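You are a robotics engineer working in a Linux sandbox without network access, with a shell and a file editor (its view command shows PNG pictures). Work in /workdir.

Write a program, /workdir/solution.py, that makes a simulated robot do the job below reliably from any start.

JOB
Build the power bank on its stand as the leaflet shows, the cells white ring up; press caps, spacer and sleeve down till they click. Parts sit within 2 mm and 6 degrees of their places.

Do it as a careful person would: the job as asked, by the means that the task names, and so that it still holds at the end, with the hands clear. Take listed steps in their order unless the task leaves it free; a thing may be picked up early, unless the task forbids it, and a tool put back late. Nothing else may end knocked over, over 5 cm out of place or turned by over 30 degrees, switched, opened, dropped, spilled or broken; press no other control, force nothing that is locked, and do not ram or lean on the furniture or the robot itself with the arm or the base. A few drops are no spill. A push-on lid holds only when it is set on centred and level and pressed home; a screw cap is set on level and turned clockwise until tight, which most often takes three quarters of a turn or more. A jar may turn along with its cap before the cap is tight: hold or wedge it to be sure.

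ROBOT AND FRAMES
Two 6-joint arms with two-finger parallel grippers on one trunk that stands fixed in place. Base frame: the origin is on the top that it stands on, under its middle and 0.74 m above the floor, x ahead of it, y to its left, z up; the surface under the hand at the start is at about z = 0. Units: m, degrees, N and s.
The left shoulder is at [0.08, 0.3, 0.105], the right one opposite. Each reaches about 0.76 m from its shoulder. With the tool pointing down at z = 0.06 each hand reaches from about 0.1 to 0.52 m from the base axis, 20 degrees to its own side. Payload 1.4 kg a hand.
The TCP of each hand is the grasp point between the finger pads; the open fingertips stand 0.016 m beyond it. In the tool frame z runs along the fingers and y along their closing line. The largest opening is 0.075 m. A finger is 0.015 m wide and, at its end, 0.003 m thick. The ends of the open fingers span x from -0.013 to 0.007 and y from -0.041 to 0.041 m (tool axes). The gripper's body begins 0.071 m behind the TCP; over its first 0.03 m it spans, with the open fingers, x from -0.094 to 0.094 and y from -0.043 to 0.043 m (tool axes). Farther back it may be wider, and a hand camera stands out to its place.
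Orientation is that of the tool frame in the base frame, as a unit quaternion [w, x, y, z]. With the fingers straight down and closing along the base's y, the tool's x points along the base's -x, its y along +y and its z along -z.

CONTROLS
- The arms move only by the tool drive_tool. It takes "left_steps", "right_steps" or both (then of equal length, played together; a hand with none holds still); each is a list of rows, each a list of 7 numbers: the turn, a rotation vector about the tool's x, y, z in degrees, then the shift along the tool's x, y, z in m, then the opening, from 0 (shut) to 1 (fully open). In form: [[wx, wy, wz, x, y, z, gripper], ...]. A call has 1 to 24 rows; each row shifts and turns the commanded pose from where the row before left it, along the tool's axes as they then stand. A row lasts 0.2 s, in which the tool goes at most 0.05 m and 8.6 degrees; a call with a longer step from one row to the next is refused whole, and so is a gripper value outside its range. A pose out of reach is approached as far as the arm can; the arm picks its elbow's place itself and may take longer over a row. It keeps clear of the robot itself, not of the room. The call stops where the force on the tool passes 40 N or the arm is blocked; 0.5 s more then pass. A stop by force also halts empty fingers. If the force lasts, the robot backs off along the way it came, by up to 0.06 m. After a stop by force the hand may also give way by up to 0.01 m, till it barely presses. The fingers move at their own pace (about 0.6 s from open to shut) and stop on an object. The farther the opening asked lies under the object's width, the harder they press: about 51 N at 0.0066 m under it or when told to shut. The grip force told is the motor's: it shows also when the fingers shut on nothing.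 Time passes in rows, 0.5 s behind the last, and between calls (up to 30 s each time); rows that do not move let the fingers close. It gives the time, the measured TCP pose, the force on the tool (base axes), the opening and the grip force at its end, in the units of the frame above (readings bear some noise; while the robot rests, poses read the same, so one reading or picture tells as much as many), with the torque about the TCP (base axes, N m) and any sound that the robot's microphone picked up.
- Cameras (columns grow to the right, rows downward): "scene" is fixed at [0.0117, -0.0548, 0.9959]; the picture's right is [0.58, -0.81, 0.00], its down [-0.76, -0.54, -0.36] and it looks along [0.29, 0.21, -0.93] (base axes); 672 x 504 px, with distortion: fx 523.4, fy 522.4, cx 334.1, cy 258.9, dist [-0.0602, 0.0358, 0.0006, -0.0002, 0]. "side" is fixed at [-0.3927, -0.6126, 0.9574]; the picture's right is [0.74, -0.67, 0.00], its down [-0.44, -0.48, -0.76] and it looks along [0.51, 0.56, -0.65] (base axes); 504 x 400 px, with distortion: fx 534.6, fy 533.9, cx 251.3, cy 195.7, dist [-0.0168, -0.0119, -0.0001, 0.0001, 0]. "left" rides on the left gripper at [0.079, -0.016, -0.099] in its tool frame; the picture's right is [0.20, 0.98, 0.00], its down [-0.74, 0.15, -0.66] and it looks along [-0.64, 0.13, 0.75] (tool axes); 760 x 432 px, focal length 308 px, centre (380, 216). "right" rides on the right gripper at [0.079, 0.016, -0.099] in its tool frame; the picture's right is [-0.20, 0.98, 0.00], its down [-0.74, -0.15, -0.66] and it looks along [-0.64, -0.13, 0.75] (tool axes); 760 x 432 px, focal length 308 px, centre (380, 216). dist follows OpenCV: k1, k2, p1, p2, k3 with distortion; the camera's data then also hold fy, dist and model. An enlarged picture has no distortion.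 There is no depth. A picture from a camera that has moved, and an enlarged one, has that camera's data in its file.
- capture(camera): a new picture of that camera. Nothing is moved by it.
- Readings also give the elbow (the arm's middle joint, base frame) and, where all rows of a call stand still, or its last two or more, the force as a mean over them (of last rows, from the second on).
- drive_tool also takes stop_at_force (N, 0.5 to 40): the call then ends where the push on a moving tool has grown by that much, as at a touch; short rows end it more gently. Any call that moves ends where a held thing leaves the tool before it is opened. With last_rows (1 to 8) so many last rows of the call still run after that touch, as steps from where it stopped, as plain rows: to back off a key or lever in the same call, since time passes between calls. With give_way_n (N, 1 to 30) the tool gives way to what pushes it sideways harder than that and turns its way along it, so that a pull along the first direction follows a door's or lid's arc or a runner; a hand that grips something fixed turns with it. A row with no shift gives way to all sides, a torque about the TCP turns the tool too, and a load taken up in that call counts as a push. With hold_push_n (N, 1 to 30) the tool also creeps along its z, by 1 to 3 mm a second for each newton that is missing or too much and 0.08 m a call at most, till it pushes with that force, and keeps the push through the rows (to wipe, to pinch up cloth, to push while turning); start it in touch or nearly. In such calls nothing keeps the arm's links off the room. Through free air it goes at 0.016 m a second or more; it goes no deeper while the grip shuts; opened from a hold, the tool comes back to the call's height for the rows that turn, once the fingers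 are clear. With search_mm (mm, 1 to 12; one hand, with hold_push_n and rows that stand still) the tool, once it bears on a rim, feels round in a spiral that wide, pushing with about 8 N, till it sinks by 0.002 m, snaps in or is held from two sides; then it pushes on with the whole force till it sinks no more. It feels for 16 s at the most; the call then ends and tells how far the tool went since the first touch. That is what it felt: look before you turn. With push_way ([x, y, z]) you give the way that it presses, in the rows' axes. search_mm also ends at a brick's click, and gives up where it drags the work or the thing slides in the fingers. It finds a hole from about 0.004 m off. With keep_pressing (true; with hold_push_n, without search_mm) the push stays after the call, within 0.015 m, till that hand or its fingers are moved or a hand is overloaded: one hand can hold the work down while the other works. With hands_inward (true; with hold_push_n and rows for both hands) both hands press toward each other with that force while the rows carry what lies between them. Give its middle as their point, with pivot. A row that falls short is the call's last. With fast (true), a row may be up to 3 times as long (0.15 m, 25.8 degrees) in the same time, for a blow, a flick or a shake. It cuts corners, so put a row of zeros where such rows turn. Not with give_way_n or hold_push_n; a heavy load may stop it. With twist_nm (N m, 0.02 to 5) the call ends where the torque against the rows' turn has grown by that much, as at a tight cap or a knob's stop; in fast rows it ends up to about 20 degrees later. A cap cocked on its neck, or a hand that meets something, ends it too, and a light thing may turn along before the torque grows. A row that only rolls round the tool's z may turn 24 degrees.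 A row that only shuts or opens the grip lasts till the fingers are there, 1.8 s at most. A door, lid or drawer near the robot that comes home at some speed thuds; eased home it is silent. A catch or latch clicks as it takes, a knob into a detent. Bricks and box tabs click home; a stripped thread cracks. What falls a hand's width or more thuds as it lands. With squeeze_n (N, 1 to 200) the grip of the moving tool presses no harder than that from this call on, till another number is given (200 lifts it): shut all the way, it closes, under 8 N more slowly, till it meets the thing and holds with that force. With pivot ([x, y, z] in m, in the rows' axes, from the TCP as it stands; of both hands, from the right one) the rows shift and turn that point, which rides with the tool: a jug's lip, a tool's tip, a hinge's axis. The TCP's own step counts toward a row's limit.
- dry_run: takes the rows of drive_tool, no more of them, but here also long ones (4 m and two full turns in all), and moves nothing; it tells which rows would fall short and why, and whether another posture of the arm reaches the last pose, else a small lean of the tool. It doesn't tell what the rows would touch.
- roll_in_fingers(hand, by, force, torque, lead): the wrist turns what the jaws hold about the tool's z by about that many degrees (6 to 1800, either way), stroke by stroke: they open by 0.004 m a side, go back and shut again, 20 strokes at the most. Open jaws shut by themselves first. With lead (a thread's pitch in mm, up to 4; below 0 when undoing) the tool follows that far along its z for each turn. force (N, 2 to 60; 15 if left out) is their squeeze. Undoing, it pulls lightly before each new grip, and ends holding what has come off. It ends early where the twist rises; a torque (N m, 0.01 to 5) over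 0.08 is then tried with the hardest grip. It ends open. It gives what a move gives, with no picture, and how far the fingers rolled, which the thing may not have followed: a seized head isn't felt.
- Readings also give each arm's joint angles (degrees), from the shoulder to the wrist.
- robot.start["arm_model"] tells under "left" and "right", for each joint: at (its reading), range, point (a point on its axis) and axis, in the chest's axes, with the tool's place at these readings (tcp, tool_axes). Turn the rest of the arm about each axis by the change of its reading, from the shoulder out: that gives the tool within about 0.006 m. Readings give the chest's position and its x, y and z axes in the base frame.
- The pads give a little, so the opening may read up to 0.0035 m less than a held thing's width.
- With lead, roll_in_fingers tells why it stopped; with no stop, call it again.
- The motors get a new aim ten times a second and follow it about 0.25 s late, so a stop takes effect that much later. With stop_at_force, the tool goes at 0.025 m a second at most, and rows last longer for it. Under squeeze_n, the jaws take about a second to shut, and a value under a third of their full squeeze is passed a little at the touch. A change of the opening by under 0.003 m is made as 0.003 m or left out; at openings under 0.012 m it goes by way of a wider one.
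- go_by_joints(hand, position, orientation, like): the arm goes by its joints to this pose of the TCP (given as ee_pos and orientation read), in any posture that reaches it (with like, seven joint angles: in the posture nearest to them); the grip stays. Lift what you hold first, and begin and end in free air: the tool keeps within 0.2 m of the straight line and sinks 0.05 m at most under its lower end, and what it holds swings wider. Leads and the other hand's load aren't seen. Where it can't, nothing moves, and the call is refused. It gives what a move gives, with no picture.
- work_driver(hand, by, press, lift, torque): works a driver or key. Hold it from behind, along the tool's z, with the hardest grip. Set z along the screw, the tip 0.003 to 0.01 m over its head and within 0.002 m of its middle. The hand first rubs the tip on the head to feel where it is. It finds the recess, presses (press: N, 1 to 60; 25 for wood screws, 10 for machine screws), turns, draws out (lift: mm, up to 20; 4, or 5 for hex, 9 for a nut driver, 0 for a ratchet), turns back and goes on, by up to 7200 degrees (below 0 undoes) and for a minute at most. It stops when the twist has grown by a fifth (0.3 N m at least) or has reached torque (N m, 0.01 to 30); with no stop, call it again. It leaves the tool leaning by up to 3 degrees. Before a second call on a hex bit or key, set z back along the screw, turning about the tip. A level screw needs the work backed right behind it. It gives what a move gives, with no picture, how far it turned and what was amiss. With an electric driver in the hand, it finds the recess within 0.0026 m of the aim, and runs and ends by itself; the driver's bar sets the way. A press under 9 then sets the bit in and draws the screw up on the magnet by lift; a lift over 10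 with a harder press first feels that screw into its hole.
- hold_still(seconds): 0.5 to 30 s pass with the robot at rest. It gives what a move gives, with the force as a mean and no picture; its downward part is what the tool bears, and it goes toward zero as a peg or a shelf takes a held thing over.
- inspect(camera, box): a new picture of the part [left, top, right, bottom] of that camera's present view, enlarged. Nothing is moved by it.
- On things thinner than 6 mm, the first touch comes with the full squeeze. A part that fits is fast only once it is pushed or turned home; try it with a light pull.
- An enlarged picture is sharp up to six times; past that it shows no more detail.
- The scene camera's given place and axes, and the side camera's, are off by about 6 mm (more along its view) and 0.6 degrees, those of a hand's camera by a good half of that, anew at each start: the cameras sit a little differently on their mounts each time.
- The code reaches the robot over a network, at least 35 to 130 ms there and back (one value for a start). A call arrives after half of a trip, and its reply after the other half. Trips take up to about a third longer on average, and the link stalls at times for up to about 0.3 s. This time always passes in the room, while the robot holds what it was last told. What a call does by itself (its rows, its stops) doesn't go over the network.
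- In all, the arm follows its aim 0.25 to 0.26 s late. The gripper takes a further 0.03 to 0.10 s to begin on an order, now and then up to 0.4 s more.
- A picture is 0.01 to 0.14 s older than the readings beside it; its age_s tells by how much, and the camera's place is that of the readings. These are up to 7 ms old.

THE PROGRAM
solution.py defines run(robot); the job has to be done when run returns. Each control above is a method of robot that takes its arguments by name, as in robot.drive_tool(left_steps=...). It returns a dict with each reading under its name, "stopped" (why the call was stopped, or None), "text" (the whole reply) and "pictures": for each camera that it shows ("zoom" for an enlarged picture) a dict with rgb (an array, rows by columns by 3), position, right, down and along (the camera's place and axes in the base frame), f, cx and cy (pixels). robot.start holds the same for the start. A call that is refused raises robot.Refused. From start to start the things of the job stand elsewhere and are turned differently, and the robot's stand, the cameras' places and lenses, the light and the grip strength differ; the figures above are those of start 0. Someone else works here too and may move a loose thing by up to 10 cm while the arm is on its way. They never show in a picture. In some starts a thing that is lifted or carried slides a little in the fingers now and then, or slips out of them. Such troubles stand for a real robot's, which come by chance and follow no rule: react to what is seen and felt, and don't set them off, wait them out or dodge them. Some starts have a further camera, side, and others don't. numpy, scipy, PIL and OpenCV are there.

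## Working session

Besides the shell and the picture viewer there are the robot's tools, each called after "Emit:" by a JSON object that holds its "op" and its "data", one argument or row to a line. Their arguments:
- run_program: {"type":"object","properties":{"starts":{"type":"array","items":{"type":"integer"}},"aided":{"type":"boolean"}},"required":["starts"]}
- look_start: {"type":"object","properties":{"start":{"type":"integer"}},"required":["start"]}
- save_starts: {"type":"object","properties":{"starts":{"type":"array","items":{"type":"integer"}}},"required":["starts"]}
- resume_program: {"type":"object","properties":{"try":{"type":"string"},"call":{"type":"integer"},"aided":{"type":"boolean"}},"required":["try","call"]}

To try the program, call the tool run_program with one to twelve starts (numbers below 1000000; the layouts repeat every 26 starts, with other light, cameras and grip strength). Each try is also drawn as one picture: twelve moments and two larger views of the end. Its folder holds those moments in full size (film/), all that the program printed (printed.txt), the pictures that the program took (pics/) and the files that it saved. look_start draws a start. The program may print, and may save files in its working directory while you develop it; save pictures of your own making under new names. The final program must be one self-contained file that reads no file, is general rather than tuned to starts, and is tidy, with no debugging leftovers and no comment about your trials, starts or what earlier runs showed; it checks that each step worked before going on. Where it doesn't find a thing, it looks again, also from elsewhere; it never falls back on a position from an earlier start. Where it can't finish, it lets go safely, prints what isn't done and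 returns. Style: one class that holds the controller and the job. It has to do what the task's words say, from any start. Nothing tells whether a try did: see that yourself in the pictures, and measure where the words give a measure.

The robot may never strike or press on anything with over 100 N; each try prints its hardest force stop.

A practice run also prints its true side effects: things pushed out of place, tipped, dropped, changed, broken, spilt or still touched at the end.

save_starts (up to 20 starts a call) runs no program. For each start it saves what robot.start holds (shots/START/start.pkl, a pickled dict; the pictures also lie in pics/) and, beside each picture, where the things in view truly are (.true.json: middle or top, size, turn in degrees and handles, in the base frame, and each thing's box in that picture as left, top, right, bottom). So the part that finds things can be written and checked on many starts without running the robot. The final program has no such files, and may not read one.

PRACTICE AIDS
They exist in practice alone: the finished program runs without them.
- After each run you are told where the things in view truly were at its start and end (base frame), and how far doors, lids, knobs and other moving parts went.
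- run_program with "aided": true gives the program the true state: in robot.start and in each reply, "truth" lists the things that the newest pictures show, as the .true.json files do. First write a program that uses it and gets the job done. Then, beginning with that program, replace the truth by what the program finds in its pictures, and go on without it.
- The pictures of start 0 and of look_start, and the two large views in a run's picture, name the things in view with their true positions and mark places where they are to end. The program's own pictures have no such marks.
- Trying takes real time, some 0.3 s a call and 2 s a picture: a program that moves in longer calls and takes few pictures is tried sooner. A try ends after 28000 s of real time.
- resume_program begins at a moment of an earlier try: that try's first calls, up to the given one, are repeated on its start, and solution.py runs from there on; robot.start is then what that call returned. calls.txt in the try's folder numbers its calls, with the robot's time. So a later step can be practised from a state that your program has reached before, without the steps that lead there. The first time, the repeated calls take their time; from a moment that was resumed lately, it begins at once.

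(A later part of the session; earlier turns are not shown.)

```bash
cd /workdir; wc -l src/* dev/*; ls runs
```

```text
    129 src/a_geom.py
     68 src/b_arm.py
     44 src/c_shapes.py
    297 src/d_vision.py
     82 src/e_room.py
     65 src/f_job.py
    612 src/g_class.py
      0 dev/__pycache__
     20 dev/ana.py
     13 dev/cam.py
     67 dev/dbg.py
     14 dev/exp_foot.py
     86 dev/fit0.py
     39 dev/kin.py
     27 dev/lib.py
     26 dev/mock.py
     12 dev/mont.py
     41 dev/refine.py
     42 dev/rig.py
     41 dev/rig2.py
     41 dev/shapes0.py
     25 dev/show.py
     22 dev/steps.py
     15 dev/survey.py
      7 dev/tr.py
   1835 total
003_start1
004_start3
005_start3
006_start8
007_start8
008_start8
009_start8
010_start25
011_start25
012_start25
013_start25
013_start8
014_start26
014_start27
014_start28
014_start29
014_start30
014_start31
014_start32
014_start33
014_start34
014_start35
014_start36
014_start37
015_start0
016_start0
016_start19
017_start0
017_start19
018_start0
019_start0
019_start26
020_start0
021_start0wc: dev/__pycache__: Is a directory
```

```bash
cd /workdir; cat src/a_geom.py src/b_arm.py src/c_shapes.py
```

```text
"""Builds the power bank on its stand with two soft, camera-guided arms."""
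import itertools
from types import SimpleNamespace as Record

import cv2
import numpy as np
from scipy.linalg import block_diag
from scipy.ndimage import grey_opening, map_coordinates
from scipy.spatial import ConvexHull
from scipy.spatial.transform import Rotation

MM = 1e-3
DEG = np.pi / 180
EX, EY, EZ = np.eye(3)


# ---------------------------------------------------------------- rigid motions

def rot(v):
    """Rotation matrix of a rotation vector."""
    return cv2.Rodrigues(np.asarray(v, float))[0]


def rotvec(R):
    return Rotation.from_matrix(R).as_rotvec()


def frame(R=None, p=None):
    X = np.eye(4)
    if R is not None:
        X[:3, :3] = R
    if p is not None:
        X[:3, 3] = p
    return X


def shift(x=0.0, y=0.0, z=0.0):
    return frame(p=(x, y, z))


def turn(axis, angle):
    return frame(rot(axis * angle))


def flat(x, y, z, yaw):
    return frame(rot(EZ * yaw), (x, y, z))


def inv(X):
    return frame(X[:3, :3].T, -X[:3, :3].T @ X[:3, 3])


def apply(X, points):
    return np.asarray(points) @ X[:3, :3].T + X[:3, 3]


def nudge(X, d):
    """X shifted by d[:3] and turned by d[3:], both along its own axes."""
    return X @ frame(rot(d[3:]), d[:3])


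def offset(A, B):
    """The d for which nudge(A, d) is B."""
    D = inv(A) @ B
    return np.r_[D[:3, 3], rotvec(D[:3, :3])]


def adjoint(X):
    """Carries a small shift and turn from the axes of X to those that X is given in."""
    R, p = X[:3, :3], X[:3, 3]
    return np.block([[R, np.cross(p, R.T).T], [np.zeros((3, 3)), R]])


def spread(*sigma):
    """Covariance of a pose from three shifts in mm and three turns in degrees."""
    return np.diag(np.multiply(sigma, [MM] * 3 + [DEG] * 3) ** 2)


def yaw_of(X):
    return np.arctan2(X[1, 0], X[0, 0])


def tilt_of(X):
    return np.arccos(np.clip(X[2, 2], -1, 1))


def unit(v):
    return v / np.maximum(np.linalg.norm(v, axis=-1, keepdims=True), 1e-12)


# ---------------------------------------------------------------- shapes (given in mm)

def rounded(length, width, radius, z, x=0.0, y=0.0, steps=4):
    """Level outline of a rectangle with rounded corners."""
    points = []
    for k, (sx, sy) in enumerate(((1, 1), (-1, 1), (-1, -1), (1, -1))):
        a = (k + np.linspace(0, 1, steps + 1)) * np.pi / 2
        points.append(np.c_[x + sx * (length / 2 - radius) + radius * np.cos(a),
                            y + sy * (width / 2 - radius) + radius * np.sin(a), np.full(len(a), z)])
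    return np.vstack(points) * MM


def disc(radius, z, x=0.0, y=0.0, steps=20, phase=0.0):
    a = (np.arange(steps) + phase) * 2 * np.pi / steps
    return np.c_[x + radius * np.cos(a), y + radius * np.sin(a), np.full(steps, z)] * MM


def slab(length, width, radius, z0, z1, bevel=0.0, x=0.0, y=0.0, steps=4):
    """Corner points of an upright prism whose upper and lower edges are bevelled."""
    rings = [(0, z0 + bevel), (0, z1 - bevel)]
    if bevel:
        rings += [(0.3 * bevel, z0 + 0.3 * bevel), (0.3 * bevel, z1 - 0.3 * bevel), (bevel, z0), (bevel, z1)]
    return np.vstack([rounded(length - 2 * d, width - 2 * d, max(radius - d, 0.01), z, x, y, steps)
                      for d, z in rings])


def planes(points):
    """Bounding planes (outward normal, offset) of the convex hull of the points."""
    return np.unique(ConvexHull(points).equations.round(5), axis=0)


def hidden(eye, points, bounds, margin):
    """Which points lie behind or in a convex body, grown by the margin, as seen from the eye."""
    start = bounds[:, :3] @ eye + bounds[:, 3] - margin
    rate = (points - eye) @ bounds[:, :3].T
    t = -start / np.where(np.abs(rate) < 1e-12, 1e-12, rate)
    enter = np.where(rate < 0, t, 0).max(axis=1)
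    leave = np.where(rate >= 0, t, 1).min(axis=1)
    return enter < np.minimum(leave, 1)


# ---------------------------------------------------------------- the arms

UPPER_ARM, FOREARM, WRIST_LINK = 0.264, np.array([0.245, 0.0, 0.06]), 0.074
SHOULDER = np.array([0.02, 0.0, 0.1051])
WRIST_TO_TCP = np.array([0.044, 0.0, 0.1662])
TOOL_AT_ZERO = np.array([[0.0, 0.0, 1.0], [0.0, 1.0, 0.0], [-1.0, 0.0, 0.0]])
BASES = {'left': np.array([0.06, 0.3, 0.0]), 'right': np.array([0.06, -0.3, 0.0])}
LIMITS = np.array([[-145, -86, -84, -87, -86, -116], [145, 115, 82, 87, 86, 116]]) * DEG


def about(axis, angle):
    """Rotation matrices about the x (0), y (1) or z (2) axis for an array of angles."""
    R = np.zeros(np.shape(angle) + (3, 3))
    i, j = (axis + 1) % 3, (axis + 2) % 3
    R[..., axis, axis] = 1
    R[..., i, i] = R[..., j, j] = np.cos(angle)
    R[..., j, i] = np.sin(angle)
    R[..., i, j] = -R[..., j, i]
    return R


def chain(base, q):
    """Tool poses and the shoulder, elbow, forearm end and wrist points for arrays of joint angles."""
    q = np.asarray(q)
    R = about(2, q[..., 0])
    joints = [base + R @ SHOULDER]
    for k, link in ((1, EZ * UPPER_ARM), (2, FOREARM), (3, EX * WRIST_LINK)):
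        R = R @ about(1, q[..., k])
        joints.append(joints[-1] + R @ link)
    R = R @ about(2, q[..., 4]) @ about(0, q[..., 5]) @ TOOL_AT_ZERO
    X = np.zeros(q.shape[:-1] + (4, 4))
    X[..., :3, :3], X[..., :3, 3], X[..., 3, 3] = R, joints[-1] + R @ WRIST_TO_TCP, 1
    return X, np.stack(joints, -2)


def forward(base, q):
    return chain(base, q)[0]


def inverse(base, X):
    """Joint angles (elbow up) for arrays of tool poses; NaN where the arm is too short."""
    R = X[..., :3, :3]
    w = X[..., :3, 3] - R @ WRIST_TO_TCP - base
    q1 = np.arctan2(w[..., 1], w[..., 0])
    M = about(2, -q1) @ R @ TOOL_AT_ZERO.T
    pitch = np.arctan2(-M[..., 2, 0], M[..., 0, 0])
    a = np.hypot(w[..., 0], w[..., 1]) - WRIST_LINK * np.cos(pitch) - SHOULDER[0]
    b = w[..., 2] + WRIST_LINK * np.sin(pitch) - SHOULDER[2]
    fore = np.linalg.norm(FOREARM)
    c = (a * a + b * b - UPPER_ARM ** 2 - fore ** 2) / (2 * UPPER_ARM * fore)
    bend = np.arccos(np.where(np.abs(c) < 0.98, c, np.nan))
    q2 = np.arctan2(a, b) - np.arctan2(fore * np.sin(bend), UPPER_ARM + fore * np.cos(bend))
    q3 = bend - np.arctan2(FOREARM[0], FOREARM[2])
    return np.stack([q1, q2, q3, pitch - q2 - q3, np.arcsin(np.clip(M[..., 1, 0], -1, 1)),
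                     np.arctan2(-M[..., 1, 2], M[..., 1, 1])], -1)


def slack(q):
    """Distance of the joint angles from their nearest limit; negative where they are out of reach."""
    return np.nan_to_num(np.minimum(q - LIMITS[0], LIMITS[1] - q).min(-1), nan=-1.0)


def jacobian(base, q):
    """Motion of the tool along and about its own axes for each joint."""
    X = forward(base, np.vstack([q, q + 1e-5 * np.eye(6)]))
    return np.array([offset(X[0], Y) for Y in X[1:]]).T / 1e-5


# ---------------------------------------------------------------- the parts

def model(bodies, loops=()):
    """A thing as convex bodies and level loops on the first of them. Each comes with the colour
    weights under which its inside is brighter than its surroundings (None: its outline is unused)."""
    corners = np.vstack([points for points, _ in bodies])
    return Record(bodies=bodies, loops=loops, bounds=[planes(points) for points, _ in bodies],
                  corners=corners[ConvexHull(corners).vertices], low=corners.min(0), high=corners.max(0))


def jaws(width):
    """Both fingers in the tool's axes."""
    tip = [(5.8, 0, 16), (-4.6, 0, 16), (7, 1.7, 15.4), (6.8, 2.73, 15), (-4.6, 2, 15.4),
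           (5, 0, -3), (-21.3, 0, -3), (6.8, 5.9, -3), (-19, 4, -3)]
    root = [(7.5, 0, -2), (-21, 0, -2), (7.5, 6.5, -2), (-21, 6.5, -2), (-55, 0, -32),
            (7.5, 0, -57), (-95, 0, -45), (-95, 30, -45), (7.5, 31, -45), (7.5, 31, -57)]
    return model([((np.array(points) * MM + EY * (width / 2 + 0.18 * MM)) * [1, side, 1], weights)
                  for points, weights in ((tip, DARK), (root, None)) for side in (1, -1)])


DARK, LIGHT = (-0.25, -0.45, -0.3), (0.7, -0.1, 0.4)
ROW = np.arange(-2, 3) * 21.0
PINS, PORTS = (-47.0, 47.0), (-26.0, 26.0)
MODELS = {
    'stand': model([(slab(150, 80, 5.7, 0, 15, 0.8), (-0.1, -0.9, 1))],
                   [(rounded(121.5, 37.3, 16.6, 16.5), (0.5, 0.5, 0)), (rounded(115, 30.8, 13.1, 16.5), (-0.5, -0.5, 0))]),
    'foot cap': model([(np.vstack([slab(113.4, 29.4, 12.4, 0, 4.5, 0.6), slab(109.6, 26, 11, 5, 9.8, 0.3)]),
                        (-0.4, -0.4, -0.2))]),
    'plate': model([(slab(105.2, 21.4, 8.8, 0, 1.2), (1, -0.6, -0.4))] +
                   [(np.vstack([disc(5.8, 1.2, x), disc(5.2, 3, x)]), (-0.9, 0.1, 0.8)) for x in ROW]),
    'spacer': model([(slab(106, 22, 9.5, 0, 22), LIGHT)], [(disc(9.6, 22, x, steps=12), DARK) for x in ROW]),
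    'cell': model([(np.vstack([disc(9.15, 0), disc(9.15, 65)]), (0.5, -1, 0.6))], [(disc(7.8, 65), (0, 1, 0))]),
    'bridge': model([(slab(109.6, 25.4, 10.7, 0, 10.3, 1), (1, -1, 0))],
                    [(rounded(6.2, 12.2, 1, 10.4, x), (0, 0.5, 0.5)) for x in ROW]),
    'board': model([(slab(101.8, 18.5, 5.8, 0, 1.6), (-1, 0.7, -0.2))] +
                   [(slab(14.2, 6.6, 0.3, 1.6, 10.2, 0, x, steps=1), (1, -0.8, 0)) for x in PORTS],
                   [(disc(1.85, 1.6, x), (1, -0.6, 0)) for x in PINS]),
    'sleeve': model([(slab(113.4, 29.4, 12.4, 0, 86), (-0.4, -0.6, 1))]),
    'top cap': model([(slab(113.4, 29.4, 12.4, 4, 7, 0.5), LIGHT), (slab(109.6, 26, 11, 0, 4), None)],
                     [(rounded(15.6, 7.6, 0.3, 7, x), DARK) for x in PORTS] + [(disc(4.5, 7), DARK)]),
    'dust cap': model([(slab(20, 12, 2.6, 5, 9, 0.6), (1, -0.4, -0.6)), (slab(14, 6.5, 1, 0, 5), None)]),
}
```

```bash
cd /workdir; cat src/d_vision.py src/e_room.py src/f_job.py
```

```text
# ---------------------------------------------------------------- pictures

TABLE_COLOUR = np.array([85.0, 125.0, 104.0], np.float32)


def table_gain(rgb):
    """Gains that bring the green table top to its usual colour; None where it doesn't show."""
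    r, g, b = (pixels := rgb[::4, ::4].reshape(-1, 3).astype(np.float32)).T
    table = pixels[(g > 1.3 * r) & (g > 1.06 * b) & (b > 1.05 * r) & (g < 2.6 * r) & (g > 40) & (g < 250)]
    if len(table) < 0.04 * len(pixels):
        return None
    lit = table[table[:, 1] >= np.median(table[:, 1])]
    return TABLE_COLOUR / np.median(lit, axis=0)


def camera_pose(picture):
    axes = np.c_[picture['right'], picture['down'], picture['along']]
    return frame(Rotation.from_matrix(axes).as_matrix(), picture['position'])


def pixels(view, points):
    """Where points in the camera's axes lie in the view."""
    return points[..., :2] / np.maximum(points[..., 2:], 1e-3) * view.f + view.centre


def rays(view, where):
    where = (np.asarray(where, float) - view.centre) / view.f
    return np.concatenate([where, np.ones_like(where[..., :1])], -1)


def inside(view, where, border=0):
    height, width = view.image.shape[:2]
    return np.all((where >= border) & (where <= [width - 1 - border, height - 1 - border]), -1)


def sample(image, where):
    where = np.asarray(where, np.float32)
    return cv2.remap(image, where[..., 0], where[..., 1], cv2.INTER_LINEAR, borderMode=cv2.BORDER_REPLICATE)


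def shrunk(view, factor):
    if factor <= 1:
        return view
    image = cv2.resize(view.image, None, fx=1 / factor, fy=1 / factor, interpolation=cv2.INTER_AREA)
    return Record(image=image, f=view.f / factor, centre=(view.centre + 0.5) / factor - 0.5)


def cropped(view, where, margin):
    low = np.maximum(where.min(0) - margin, 0).astype(int)
    high = (where.max(0) + margin).astype(int)
    return Record(image=view.image[low[1]:high[1], low[0]:high[0]], f=view.f, centre=view.centre - low)


def outline(view, X, shape, step, blockers=()):
    """Points on the edges that the shape shows from pose X in the camera's axes, about a step of pixels
    apart, with their outward normals in the picture, their colour weights and the share that is in sight.
    Blockers are (pose in the camera's axes, model, margin)."""
    eye = inv(X)[:3, 3]
    lines = [(points, weights, k, True) for k, (points, weights) in enumerate(shape.bodies) if weights]
    lines += [(points, weights, 0, False) for points, weights in shape.loops if eye[2] > points[0, 2]]
    found = []
    for points, weights, owner, hull in lines:
        seen = apply(X, points)
        where = pixels(view, seen)
        a = cv2.convexHull(where.astype(np.float32), returnPoints=False)[:, 0] if hull else np.arange(len(points))
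        b = np.roll(a, -1)
        along = where[b] - where[a]
        length = np.linalg.norm(along, axis=1) + 1e-9
        count = int(np.clip(length.sum() / step, 10, 400))
        run = (np.arange(count) + 0.5) * length.sum() / count
        k = np.searchsorted(np.cumsum(length), run)
        t = 1 + (run - np.cumsum(length)[k]) / length[k]
        t = (t * seen[a[k], 2] / (t * seen[a[k], 2] + (1 - t) * seen[b[k], 2]))[:, None]
        sense = np.sign(np.sum(where[a, 0] * where[b, 1] - where[a, 1] * where[b, 0]))
        found.append(np.c_[points[a[k]] * (1 - t) + points[b[k]] * t, sense * unit(along[k])[:, ::-1] * [1, -1],
                           np.tile(weights, (count, 1)), np.full(count, owner)])
    found = np.vstack(found)
    points, owner = found[:, :3], found[:, 8]
    shown = np.ones(len(points), bool)
    for k, bounds in enumerate(shape.bounds):
        shown &= (owner == k) | ~hidden(eye, points + unit(eye - points) * MM, bounds, 0.15 * MM)
    seen = apply(X, points)
    clear = shown & inside(view, pixels(view, seen), 4) & (seen[:, 2] > 0.02)
    for Y, other, margin in blockers:
        ends = apply(inv(Y), seen - unit(seen) * (2.5 * margin + 0.5 * MM))
        for bounds in other.bounds:
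            clear &= ~hidden(inv(Y)[:3, 3], ends, bounds, margin)
    found = found[clear]
    return found[:, :3], found[:, 3:5], found[:, 5:8], clear.sum() / max(shown.sum(), 1)


def edge_offsets(view, where, normals, weights, reach):
    """How far along each normal the best edge of the wanted colour lies, and whether there is one."""
    steps = np.arange(-reach - 3, reach + 4)
    line = where[:, None] + steps[None, :, None] * normals[:, None]
    aside = 1.5 * (normals[:, ::-1] * [-1, 1])[:, None]
    profile = np.einsum('ijk,ik->ij', sum(sample(view.image, line + k * aside) for k in (-1, 0, 1)) / 3, weights)
    fall = (profile[:, :-4] + 2 * profile[:, 1:-3] - 2 * profile[:, 3:-1] - profile[:, 4:]) / 6
    steps = steps[3:-3]
    peak = (fall[:, 1:-1] >= fall[:, :-2]) & (fall[:, 1:-1] >= fall[:, 2:])
    score = np.where(peak, fall[:, 1:-1] * np.exp(-0.5 * (steps / (0.8 * reach)) ** 2), -1)
    i, j = np.arange(len(where)), score.argmax(1)
    before, best, after = fall[i, j], fall[i, j + 1], fall[i, j + 2]
    fine = np.clip(0.5 * (before - after) / np.minimum(before - 2 * best + after, -1e-6), -0.5, 0.5)
    return steps[j] + fine, (score[i, j] > 0) & (best > 3)


def pixel_rates(view, X, points, normals):
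    """How far edge points move along their normals in the picture as the pose is nudged."""
    seen = apply(X, points)
    g = np.c_[normals, -np.sum(normals * seen[:, :2], 1) / seen[:, 2]] * view.f / seen[:, 2:] @ X[:3, :3]
    return np.c_[g, np.cross(points, g)]


def rough_pose(view, X, shape, prior, blockers):
    """The best match of the outline among poses that the prior allows, and the step of that search in pixels."""
    middle = (shape.low + shape.high) / 2
    rates = pixel_rates(view, X, np.tile(middle, (2, 1)), np.eye(2))
    scatter = rates @ prior @ rates.T
    reach = min(3 * np.sqrt(np.linalg.eigvalsh(scatter)[-1]) + 3, 300)
    factor = max(1.0, reach / 18)
    small = shrunk(view, factor)
    smooth = cv2.GaussianBlur(small.image, (0, 0), 0.9)
    slopes = [cv2.Sobel(smooth, -1, 1, 0) / -8, cv2.Sobel(smooth, -1, 0, 1) / -8]
    span = np.arange(-round(reach / factor), round(reach / factor) + 1)
    moves = np.stack(np.meshgrid(span, span), -1).reshape(-1, 2)
    unlikely = 0.02 * np.sum(moves @ np.linalg.inv(scatter / factor ** 2 + np.eye(2)) * moves, 1)
    toward = unit(X[:3, :3].T @ apply(X, middle))
    radius = (shape.high - shape.low)[:2].max() / 2 * small.f / X[2, 3]

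    def tries(sigma):
        count = min(int(2.5 * sigma * radius / 2 + 0.5), 5)
        return np.linspace(-2.5 * sigma, 2.5 * sigma, 2 * count + 1) if count else [0.0]

    best = (-np.inf, X, moves[0] * 0)
    for yaw, scale in itertools.product(tries(np.sqrt(prior[5, 5])),
                                        tries(np.sqrt(toward @ prior[:3, :3] @ toward) / X[2, 3])):
        Y = nudge(X, np.r_[toward * scale * X[2, 3], 0, 0, yaw])
        points, normals, weights, _ = outline(small, Y, shape, max(2, radius / 9), blockers)
        if len(points) < 6:
            continue
        where = pixels(small, apply(Y, points))[:, None] + moves
        score = np.zeros(len(moves))
        for w in np.unique(weights, axis=0):
            these = np.all(weights == w, 1)
            fall = sum(sample(slope @ w.astype(np.float32), where[these]) * normals[these, k, None]
                       for k, slope in enumerate(slopes))
            score += np.clip(fall, -3, 6).sum(0)
        score = score / len(points) - unlikely
        if score.max() > best[0]:
            best = (score.max(), Y, moves[score.argmax()])
    _, Y, move = best
    ray = unit(apply(Y, middle))
    swing = frame(rot(np.cross(ray, unit(rays(small, pixels(small, ray) + move)))))
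    d = offset(X, Y) + prior @ rates.T @ np.linalg.solve(scatter + 1e-3 * np.eye(2), move * factor)
    Z = nudge(X, d)
    Z[:3, 3] += unit(apply(swing @ Y, middle)) * np.linalg.norm(apply(Z, middle)) - apply(Z, middle)
    return Z, factor


def fit_pose(view, X, shape, prior, blockers=()):
    """Fits the shape's edges to the view, starting from the expected pose X with its covariance.
    Gives the pose, the information that the picture holds about it, its pull against the expectation,
    the matched share of the edges in sight, and the share that is in sight; None where next to nothing is."""
    points, normals, _, _ = outline(view, X, shape, 12, blockers)
    if len(points) < 5:
        return None
    rates = pixel_rates(view, X, points, normals)
    reach = 2.5 * np.sqrt(np.sum(rates @ prior * rates, 1).mean())
    view = cropped(view, pixels(view, apply(X, shape.corners)), 3 * reach + 20)
    Y = X
    if reach > 9:
        Y, factor = rough_pose(view, X, shape, prior, blockers)
        reach = 4 * factor
    stiffness = np.linalg.inv(prior)
    for reach in (max(reach, 4), max(reach / 1.5, 4), max(reach / 2.5, 3), max(reach / 4, 3), 3):
        level = shrunk(view, reach / 7)
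        reach = int(round(min(reach, 7)))
        points, normals, weights, share = outline(level, Y, shape, 4, blockers)
        if len(points) < 8:
            return None
        where = pixels(level, apply(Y, points))
        offsets, good = edge_offsets(level, where, normals, weights, reach)
        goal = where + offsets[:, None] * normals
        for _ in range(3):
            miss = np.sum((goal - pixels(level, apply(Y, points))) * normals, 1)
            rates = pixel_rates(level, Y, points, normals)
            w = good / (1 + (miss / (0.35 * reach)) ** 2) ** 2 * min(1.0, 60 / len(points))
            information = rates.T @ (rates * w[:, None])
            Y = nudge(Y, np.linalg.solve(information + stiffness, rates.T @ (w * miss) + stiffness @ offset(Y, X)))
    close = max(1.2, 0.3 * MM * view.f / Y[2, 3])
    return Record(pose=Y, information=information, pull=stiffness @ offset(X, Y),
                  match=np.mean(good & (np.abs(miss) < close)), share=share)


def mosaic(whole, tiles, zoom):
    """One undistorted view from enlarged pictures of the same camera, evened out in brightness."""
    height, width = np.multiply(whole['rgb'].shape[:2], zoom)
    view = Record(image=np.zeros((height, width, 3), np.float32), f=whole['f'] * zoom,
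                  centre=np.array([whole['cx'], whole['cy']]) * zoom - 0.5)
    gain = table_gain(whole['rgb'])
    gain = np.ones(3) if gain is None else gain
    for tile in tiles:
        k = view.f / tile['f']
        move = np.c_[np.eye(2) * k, view.centre - k * (np.array([tile['cx'], tile['cy']]) - 0.5)]
        rgb = tile['rgb'].astype(np.float32)
        same = cv2.warpAffine(whole['rgb'], np.c_[np.eye(2) * zoom / k, (0.5 * (zoom - 1) - move[:, 2]) / k],
                              rgb.shape[1::-1], borderMode=cv2.BORDER_REPLICATE)
        rgb *= (gain * np.median((same[::6, ::6] + 1.0) / (rgb[::6, ::6] + 1.0))).astype(np.float32)
        cv2.warpAffine(rgb, move, (int(width), int(height)), view.image, borderMode=cv2.BORDER_TRANSPARENT)
    return view


# ---------------------------------------------------------------- finding things

# Ranges of log(red / green), log(blue / green) and brightness.
COLOURS = {
    'table': ((-0.56, -0.24), (-0.3, -0.09), (35, 255)),
    'card': ((0.03, 0.24), (-0.33, -0.1), (45, 230)),
    'stand': ((-0.17, -0.035), (0.02, 0.16), (50, 170)),
    'foot cap': ((-0.2, 0.2), (-0.25, 0.2), (0, 62)),
    'plate': ((0.26, 0.65), (-0.55, -0.17), (60, 400)),
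    'spacer': ((-0.1, 0.09), (-0.14, 0.02), (105, 400)),
    'cell': ((0.05, 0.8), (0.35, 1.3), (35, 400)),
    'bridge': ((0.8, 2.5), (-0.45, 0.25), (55, 400)),
    'board': ((-1.3, -0.45), (-0.7, -0.31), (35, 200)),
    'sleeve': ((-1.6, -0.25), (0.17, 1.0), (25, 400)),
    'top cap': ((-0.07, 0.05), (-0.045, 0.06), (100, 400)),
    'dust cap': ((0.42, 1.0), (-1.6, -0.65), (70, 400)),
}
BENCH = np.array([[-0.1, -0.62], [0.64, 0.82]])


def coloured(view, *names):
    """Mask of the pixels that have one of the named colours."""
    if not hasattr(view, 'tints'):
        r, g, b = cv2.split(cv2.GaussianBlur(view.image, (0, 0), 0.8) + 1)
        view.tints = cv2.merge([np.log(r / g), np.log(b / g), np.maximum(np.maximum(r, g), b)])
    return np.any([cv2.inRange(view.tints, *np.transpose(COLOURS[name])) for name in names], 0)


def lookup(view, mask, points):
    """The mask's value at points given in the camera's axes; 0 outside the view."""
    scale = view.f / np.maximum(points[..., 2], 1e-3)
    u, v = (np.rint(points[..., k] * scale + view.centre[k]).astype(int) for k in (0, 1))
    within = (u >= 0) & (v >= 0) & (u < mask.shape[1]) & (v < mask.shape[0]) & (points[..., 2] > 0.02)
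    return within & mask[v * within, u * within]


def lying(shape):
    """The pose of a tube or cell that has fallen over, about its middle."""
    return shift(z=shape.high[1]) @ turn(EX, np.pi / 2) @ shift(z=-shape.high[2] / 2)


def likely_places(view, eye, kind, rest, count):
    """Poses at which the thing's colour fills its outline and the bench shows round it, best first."""
    to_camera = inv(eye)
    corners = apply(rest, MODELS[kind].corners)
    low, high = corners.min(0), corners.max(0)
    size = (high - low)[:2] / 2
    heights = (0.8 * high[2], 0.45 * high[2]) if high[2] > 0.04 else (high[2],)
    scale = view.f / max(eye[2, 3], 0.1)
    kernel = cv2.getStructuringElement(cv2.MORPH_ELLIPSE, (2 * int(scale * min(0.013, size.min() * 1.15)) + 1,) * 2)
    ground, tinted = coloured(view, 'table', 'card'), coloured(view, kind)
    if kind == 'cell':  # from above, little but its white top shows
        own = (cv2.dilate(tinted.astype(np.uint8), kernel) > 0) & ~ground
    else:
        speck = np.ones((1, 1) if kind == 'spacer' else (2, 2), np.uint8)
        own = cv2.morphologyEx(cv2.morphologyEx(tinted.astype(np.uint8), cv2.MORPH_OPEN, speck), cv2.MORPH_CLOSE, kernel) > 0
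    way = rays(view, np.argwhere(own[::2, ::2])[:, ::-1] * 2) @ eye[:3, :3].T
    way = way[way[:, 2] < -0.1]
    pitch = np.clip(size.min() / 3, 3 * MM, 7 * MM)
    spots = np.rint((eye[:2, 3] + way[:, :2] * (heights[0] - eye[2, 3]) / way[:, 2:]) / pitch)
    spots = np.unique(spots @ [1, 1j]) * pitch
    spots = np.c_[spots.real, spots.imag, np.zeros(len(spots))]
    spots = spots[np.all((spots[:, :2] > BENCH[0]) & (spots[:, :2] < BENCH[1]), 1)]
    square = np.stack(np.meshgrid(np.linspace(-0.85, 0.85, 6), np.linspace(-0.7, 0.7, 3)), -1).reshape(-1, 2)
    border = np.array([(x, y) for x in np.linspace(-1, 1, 5) for y in (-1, 0, 1) if max(abs(x), abs(y)) == 1])
    within = np.vstack([np.c_[square * size, np.full(len(square), z)] for z in heights])
    around = [np.c_[border * (size + 7 * MM), np.full(len(border), z)] for z in (low[2], high[2])]
    yaws = np.arange(0, np.pi, 10 * DEG) if size.max() > 1.2 * size.min() else np.zeros(1)
    scores = np.zeros((len(spots), len(yaws)))
    middles = apply(to_camera, spots)[:, None].astype(np.float32)
    for k, yaw in enumerate(yaws):
        R = to_camera[:3, :3] @ rot(EZ * yaw)
        clear = np.any([lookup(view, ground, middles + ring @ R.T) for ring in around], 0).mean(1)
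        some = clear > 0.3
        spill = np.all([lookup(view, tinted, middles[some] + ring @ R.T) for ring in around], 0).mean(1)
        scores[some, k] = (lookup(view, own, middles[some] + within @ R.T).mean(1) - spill) * (0.3 + 0.7 * clear[some])
    places = []
    while len(places) < count and scores.size and scores.max() > 0.3:
        i, k = np.unravel_index(scores.argmax(), scores.shape)
        places.append(flat(*spots[i], yaws[k]) @ rest)
        scores[np.linalg.norm(spots - spots[i], axis=1) < max(size.max(), 0.017)] = 0
    return places


# ---------------------------------------------------------------- the room

GRID = 6 * MM
LEVELS = np.arange(0, 0.34, 0.01)
COLUMNS = np.stack(np.meshgrid(*(np.arange(a, b, GRID) for a, b in BENCH.T), indexing='ij'), -1)
FEET = np.dstack([COLUMNS, np.zeros(COLUMNS.shape[:2])])
FIXTURES = [(shift(), 0.05, 0.03), (shift(), 0.025, 1.0)] + [(frame(p=base), 0.06, 0.15) for base in BASES.values()]
ROUGH_HAND = np.array([(0, 0, -10, 45, 0), (-15, 0, -60, 55, 0), (-65, 0, -60, 55, 0), (65, 0, -95, 35, 0),
                       (-44, 0, -125, 35, 0), (-44, 0, -185, 42, 0)]) * MM


def free_heights(view, eye, ground):
    """For each column of the bench, the lowest level through which the view sees bare ground."""
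    to_camera = inv(eye)
    feet = apply(to_camera, FEET).astype(np.float32)
    heights = np.full(COLUMNS.shape[:2], np.inf)
    for z in LEVELS[LEVELS < eye[2, 3] - 0.03][::-1]:
        heights[lookup(view, ground, feet + (z * to_camera[:3, 2]).astype(np.float32))] = z
    return heights


def distance_field(heights):
    """Distances to whatever stands on the bench. What no view looks through is taken to lean back
    like the leaflets; a row in which no table shows is a wall."""
    heights = heights.copy()
    x, y = COLUMNS[..., 0], COLUMNS[..., 1]
    bare = heights == 0
    far_edge = np.where(bare, x, -np.inf).max(0)
    behind = np.maximum(x - np.maximum(grey_opening(far_edge, 25), 0.42), 0)
    heights = np.minimum(heights, np.maximum(0.03 + 2.2 * behind, np.where(x < 0.4, 0.06, 0.13 * (x < far_edge))))
    heights[(x < 0) | (np.min([np.hypot(*(COLUMNS - X[:2, 3]).T).T for X, _, _ in FIXTURES], 0) < 0.1)] = 0
    heights[y > y[:, bare.sum(0) > 10].max() + GRID] = np.inf
    across = np.stack([cv2.distanceTransform((heights <= z).astype(np.uint8), cv2.DIST_L2, 5) for z in LEVELS], -1)
    across = np.minimum(across, 100) * GRID
    return np.stack([np.hypot(across, np.maximum(z - LEVELS - 0.005, 0)).min(-1) for z in LEVELS], -1) - np.maximum(
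        heights[..., None].clip(0, 1) - LEVELS, 0) / 3


def room_distance(field, points):
    where = np.concatenate([(points[..., :2] - BENCH[0]) / GRID, points[..., 2:] / LEVELS[1]], -1)
    return map_coordinates(field, np.moveaxis(where, -1, 0), order=1, mode='nearest')


def prism_distance(X, half, height, points):
    """Signed distance of points from an upright prism with round ends that stands at pose X."""
    p = apply(inv(X), points)
    radius = min(half[1], 0.013) if half[0] > half[1] else half[1]
    a, b = np.abs(p[..., 0]) - half[0] + radius, np.abs(p[..., 1]) - half[1] + radius
    side = np.hypot(np.maximum(a, 0), np.maximum(b, 0)) + np.minimum(np.maximum(a, b), 0) - radius
    up = np.abs(p[..., 2] - height / 2) - height / 2
    return np.hypot(np.maximum(side, 0), np.maximum(up, 0)) + np.minimum(np.maximum(side, up), 0)


def hand_balls(width):
    """Balls (x, y, z, radius, room to spare) that cover the gripper, in the tool's axes."""
    finger = [(x, y, z, r, spare) for xs, y, z, r, spare in (
        ((-3, 4), 1.4, 14.5, 1.5, 0), ((-11, -3, 5), 2, 6, 2, 0), ((-18, -7, 4), 3, -3, 3, 0),
        ((-29, -14, 1), 6, -16, 6, 1), ((-45, -24, -3), 11, -32, 11, 3), ((-80, -45, -8), 14, -50, 14, 4)) for x in xs]
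    finger = np.array(finger) * MM + [0, width / 2, 0, 0, 0]
    body = [(x, y, -64, 18, 5) for x in (-77, -44, -11) for y in (-27, 0, 27)]
    body += [(79, -12, -99, 20, 5), (79, 12, -99, 20, 5), (50, 0, -90, 16, 5), (20, 0, -85, 16, 5),
             (-44, 0, -100, 30, 6), (-44, 0, -135, 30, 6), (-44, 0, -166, 36, 8), (-44, 0, -200, 36, 8)]
    return np.vstack([finger, finger * [1, -1, 1, 1, 1], np.array(body) * MM])


def load_balls(X, shape):
    """Balls on the surface of a held thing."""
    counts = np.ceil((shape.high - shape.low) / 0.028).astype(int) + 1
    r = 2 * MM
    points = list(itertools.product(*(np.linspace(a + r, b - r, n) for a, b, n in zip(shape.low, shape.high, counts))))
    return np.c_[apply(X, points), np.full(len(points), r), np.zeros(len(points))]


def arm_balls(base, q, carried):
    """Centres, radii and wanted spare room of the balls on the arm and of those that its tool carries."""
    X, joints = chain(base, q)
    mix = np.array([[0.45, 0.55, 0, 0], [0, 1, 0, 0], [0, 0.75, 0.25, 0], [0, 0.5, 0.5, 0], [0, 0.25, 0.75, 0], [0, 0, 1, 0]])
    centres = carried[:, :3] @ np.swapaxes(X[..., :3, :3], -1, -2) + X[..., None, :3, 3]
    return (np.concatenate([centres, mix @ joints], -2), np.r_[carried[:, 3], 0.04, 0.05, 0.04, 0.04, 0.04, 0.045],
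            np.r_[carried[:, 4], np.full(len(mix), 0.01)])


# ---------------------------------------------------------------- the job

def part(kind, seats, lead, width, tips, squeeze, guides, clicks=False, rest=0.0):
    """Seats (x, z on the stand); how high over its seat the part first meets its place; the width and the
    fingertips' height at which it is held; the parts that show its place; the height at which it waits."""
    return Record(kind=kind, seats=[shift(x * MM, 0, z * MM) for x, z in seats], lead=lead * MM, width=width * MM,
                  tips=tips * MM, squeeze=squeeze, guides=guides, clicks=clicks, rest=rest * MM)


PARTS = {p.kind: p for p in (
    part('stand', [], 0, 80, 0, 0, ()),
    part('foot cap', [(0, 15)], 3, 29.4, 2.2, 20, ('stand',), rest=13),
    part('plate', [(0, 20)], 5, 21.4, -1, 15, ('stand',), rest=13),
    part('spacer', [(0, 21.2)], 3.8, 22, 10, 30, ('stand',), True),
    part('cell', [(x, 20) for x in ROW], 20, 18.3, 52, 25, ('stand', 'spacer')),
    part('bridge', [(0, 83)], 3, 25.4, 3.5, 25, ('stand', 'cell'), rest=2.5),
    part('board', [(0, 93.3)], 5, 18.5, -1, 15, ('stand', 'bridge'), rest=13),
    part('sleeve', [(0, 19.5)], 84, 29.4, 64, 30, ('stand', 'bridge', 'board'), True),
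    part('top cap', [(0, 101.5)], 4, 29.4, 3.5, 20, ('stand', 'sleeve'), True),
    part('dust cap', [(x, 103.5) for x in PORTS], 5, 12, 5, 15, ('top cap',), True))}
SEARCH_ORDER = ['stand', 'plate', 'sleeve', 'top cap', 'bridge', 'board', 'spacer', 'foot cap', 'dust cap'] + [
    'dust cap'] + ['cell'] * 5

DOWN = turn(EY, np.pi)
TIP = 16 * MM
SIGNS = {'left': np.array([-1, 1, 1, 1, 1, -1]), 'right': np.array([1, 1, 1, 1, -1, 1])}
FRICTION = np.array([0.4, 1.0, 0.75, 0.55, 0.45, 0.35]) * DEG
SCATTER = np.array([0.1, 0.2, 0.27, 0.15, 0.08, 0.13]) * DEG
BACK = np.array([1.3, 1.5, 1.8, 1.5, 1.3, 1.5]) * DEG
PLAY = 0.1 * DEG
STEP, STEP_TURN = 0.045, 8 * DEG


def grips(part):
    """Tool poses in the part's axes that hold it across its width, and their lean along its length."""
    leans = np.array([0, 10, -10, 20, -20, 30, -30, 40] * 2) * DEG
    return np.array([flat(0, 0, part.tips + 4 * MM * abs(np.sin(lean)), np.pi * (k >= len(leans) / 2))
                     @ turn(EY, -lean) @ DOWN @ shift(z=-TIP) for k, lean in enumerate(leans)]), leans


def symmetries(kind):
    return np.array([turn(EZ, a * DEG) for a in range(0, 360, 15 if kind == 'cell' else 180)])


def eased(count):
    return (1 - np.cos(np.arange(1, count + 1) * np.pi / count)) / 2


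def best_turns(rates, miss):
    """The joint turns, the shoulder's left out, that promise the least miss when their own scatter is counted."""
    options = []
    for chosen in itertools.product((0, 1), (0,), (0, 1), (0, 1), (0, 1), (0, 1)):
        A = rates * chosen
        turns = -np.linalg.solve(A.T @ A + 20 * np.eye(6), A.T @ miss)
        if any(chosen):
            options.append((np.sum((miss + A @ turns) ** 2) + 0.4 * np.sum((A * SCATTER) ** 2), turns * chosen))
    return min(options, key=lambda option: option[0])[1]


def level_spread(X, *sigma):
    """A spread along the base's axes, carried into those of the pose X."""
    A = adjoint(frame(X[:3, :3].T))
    return A @ spread(*sigma) @ A.T
```

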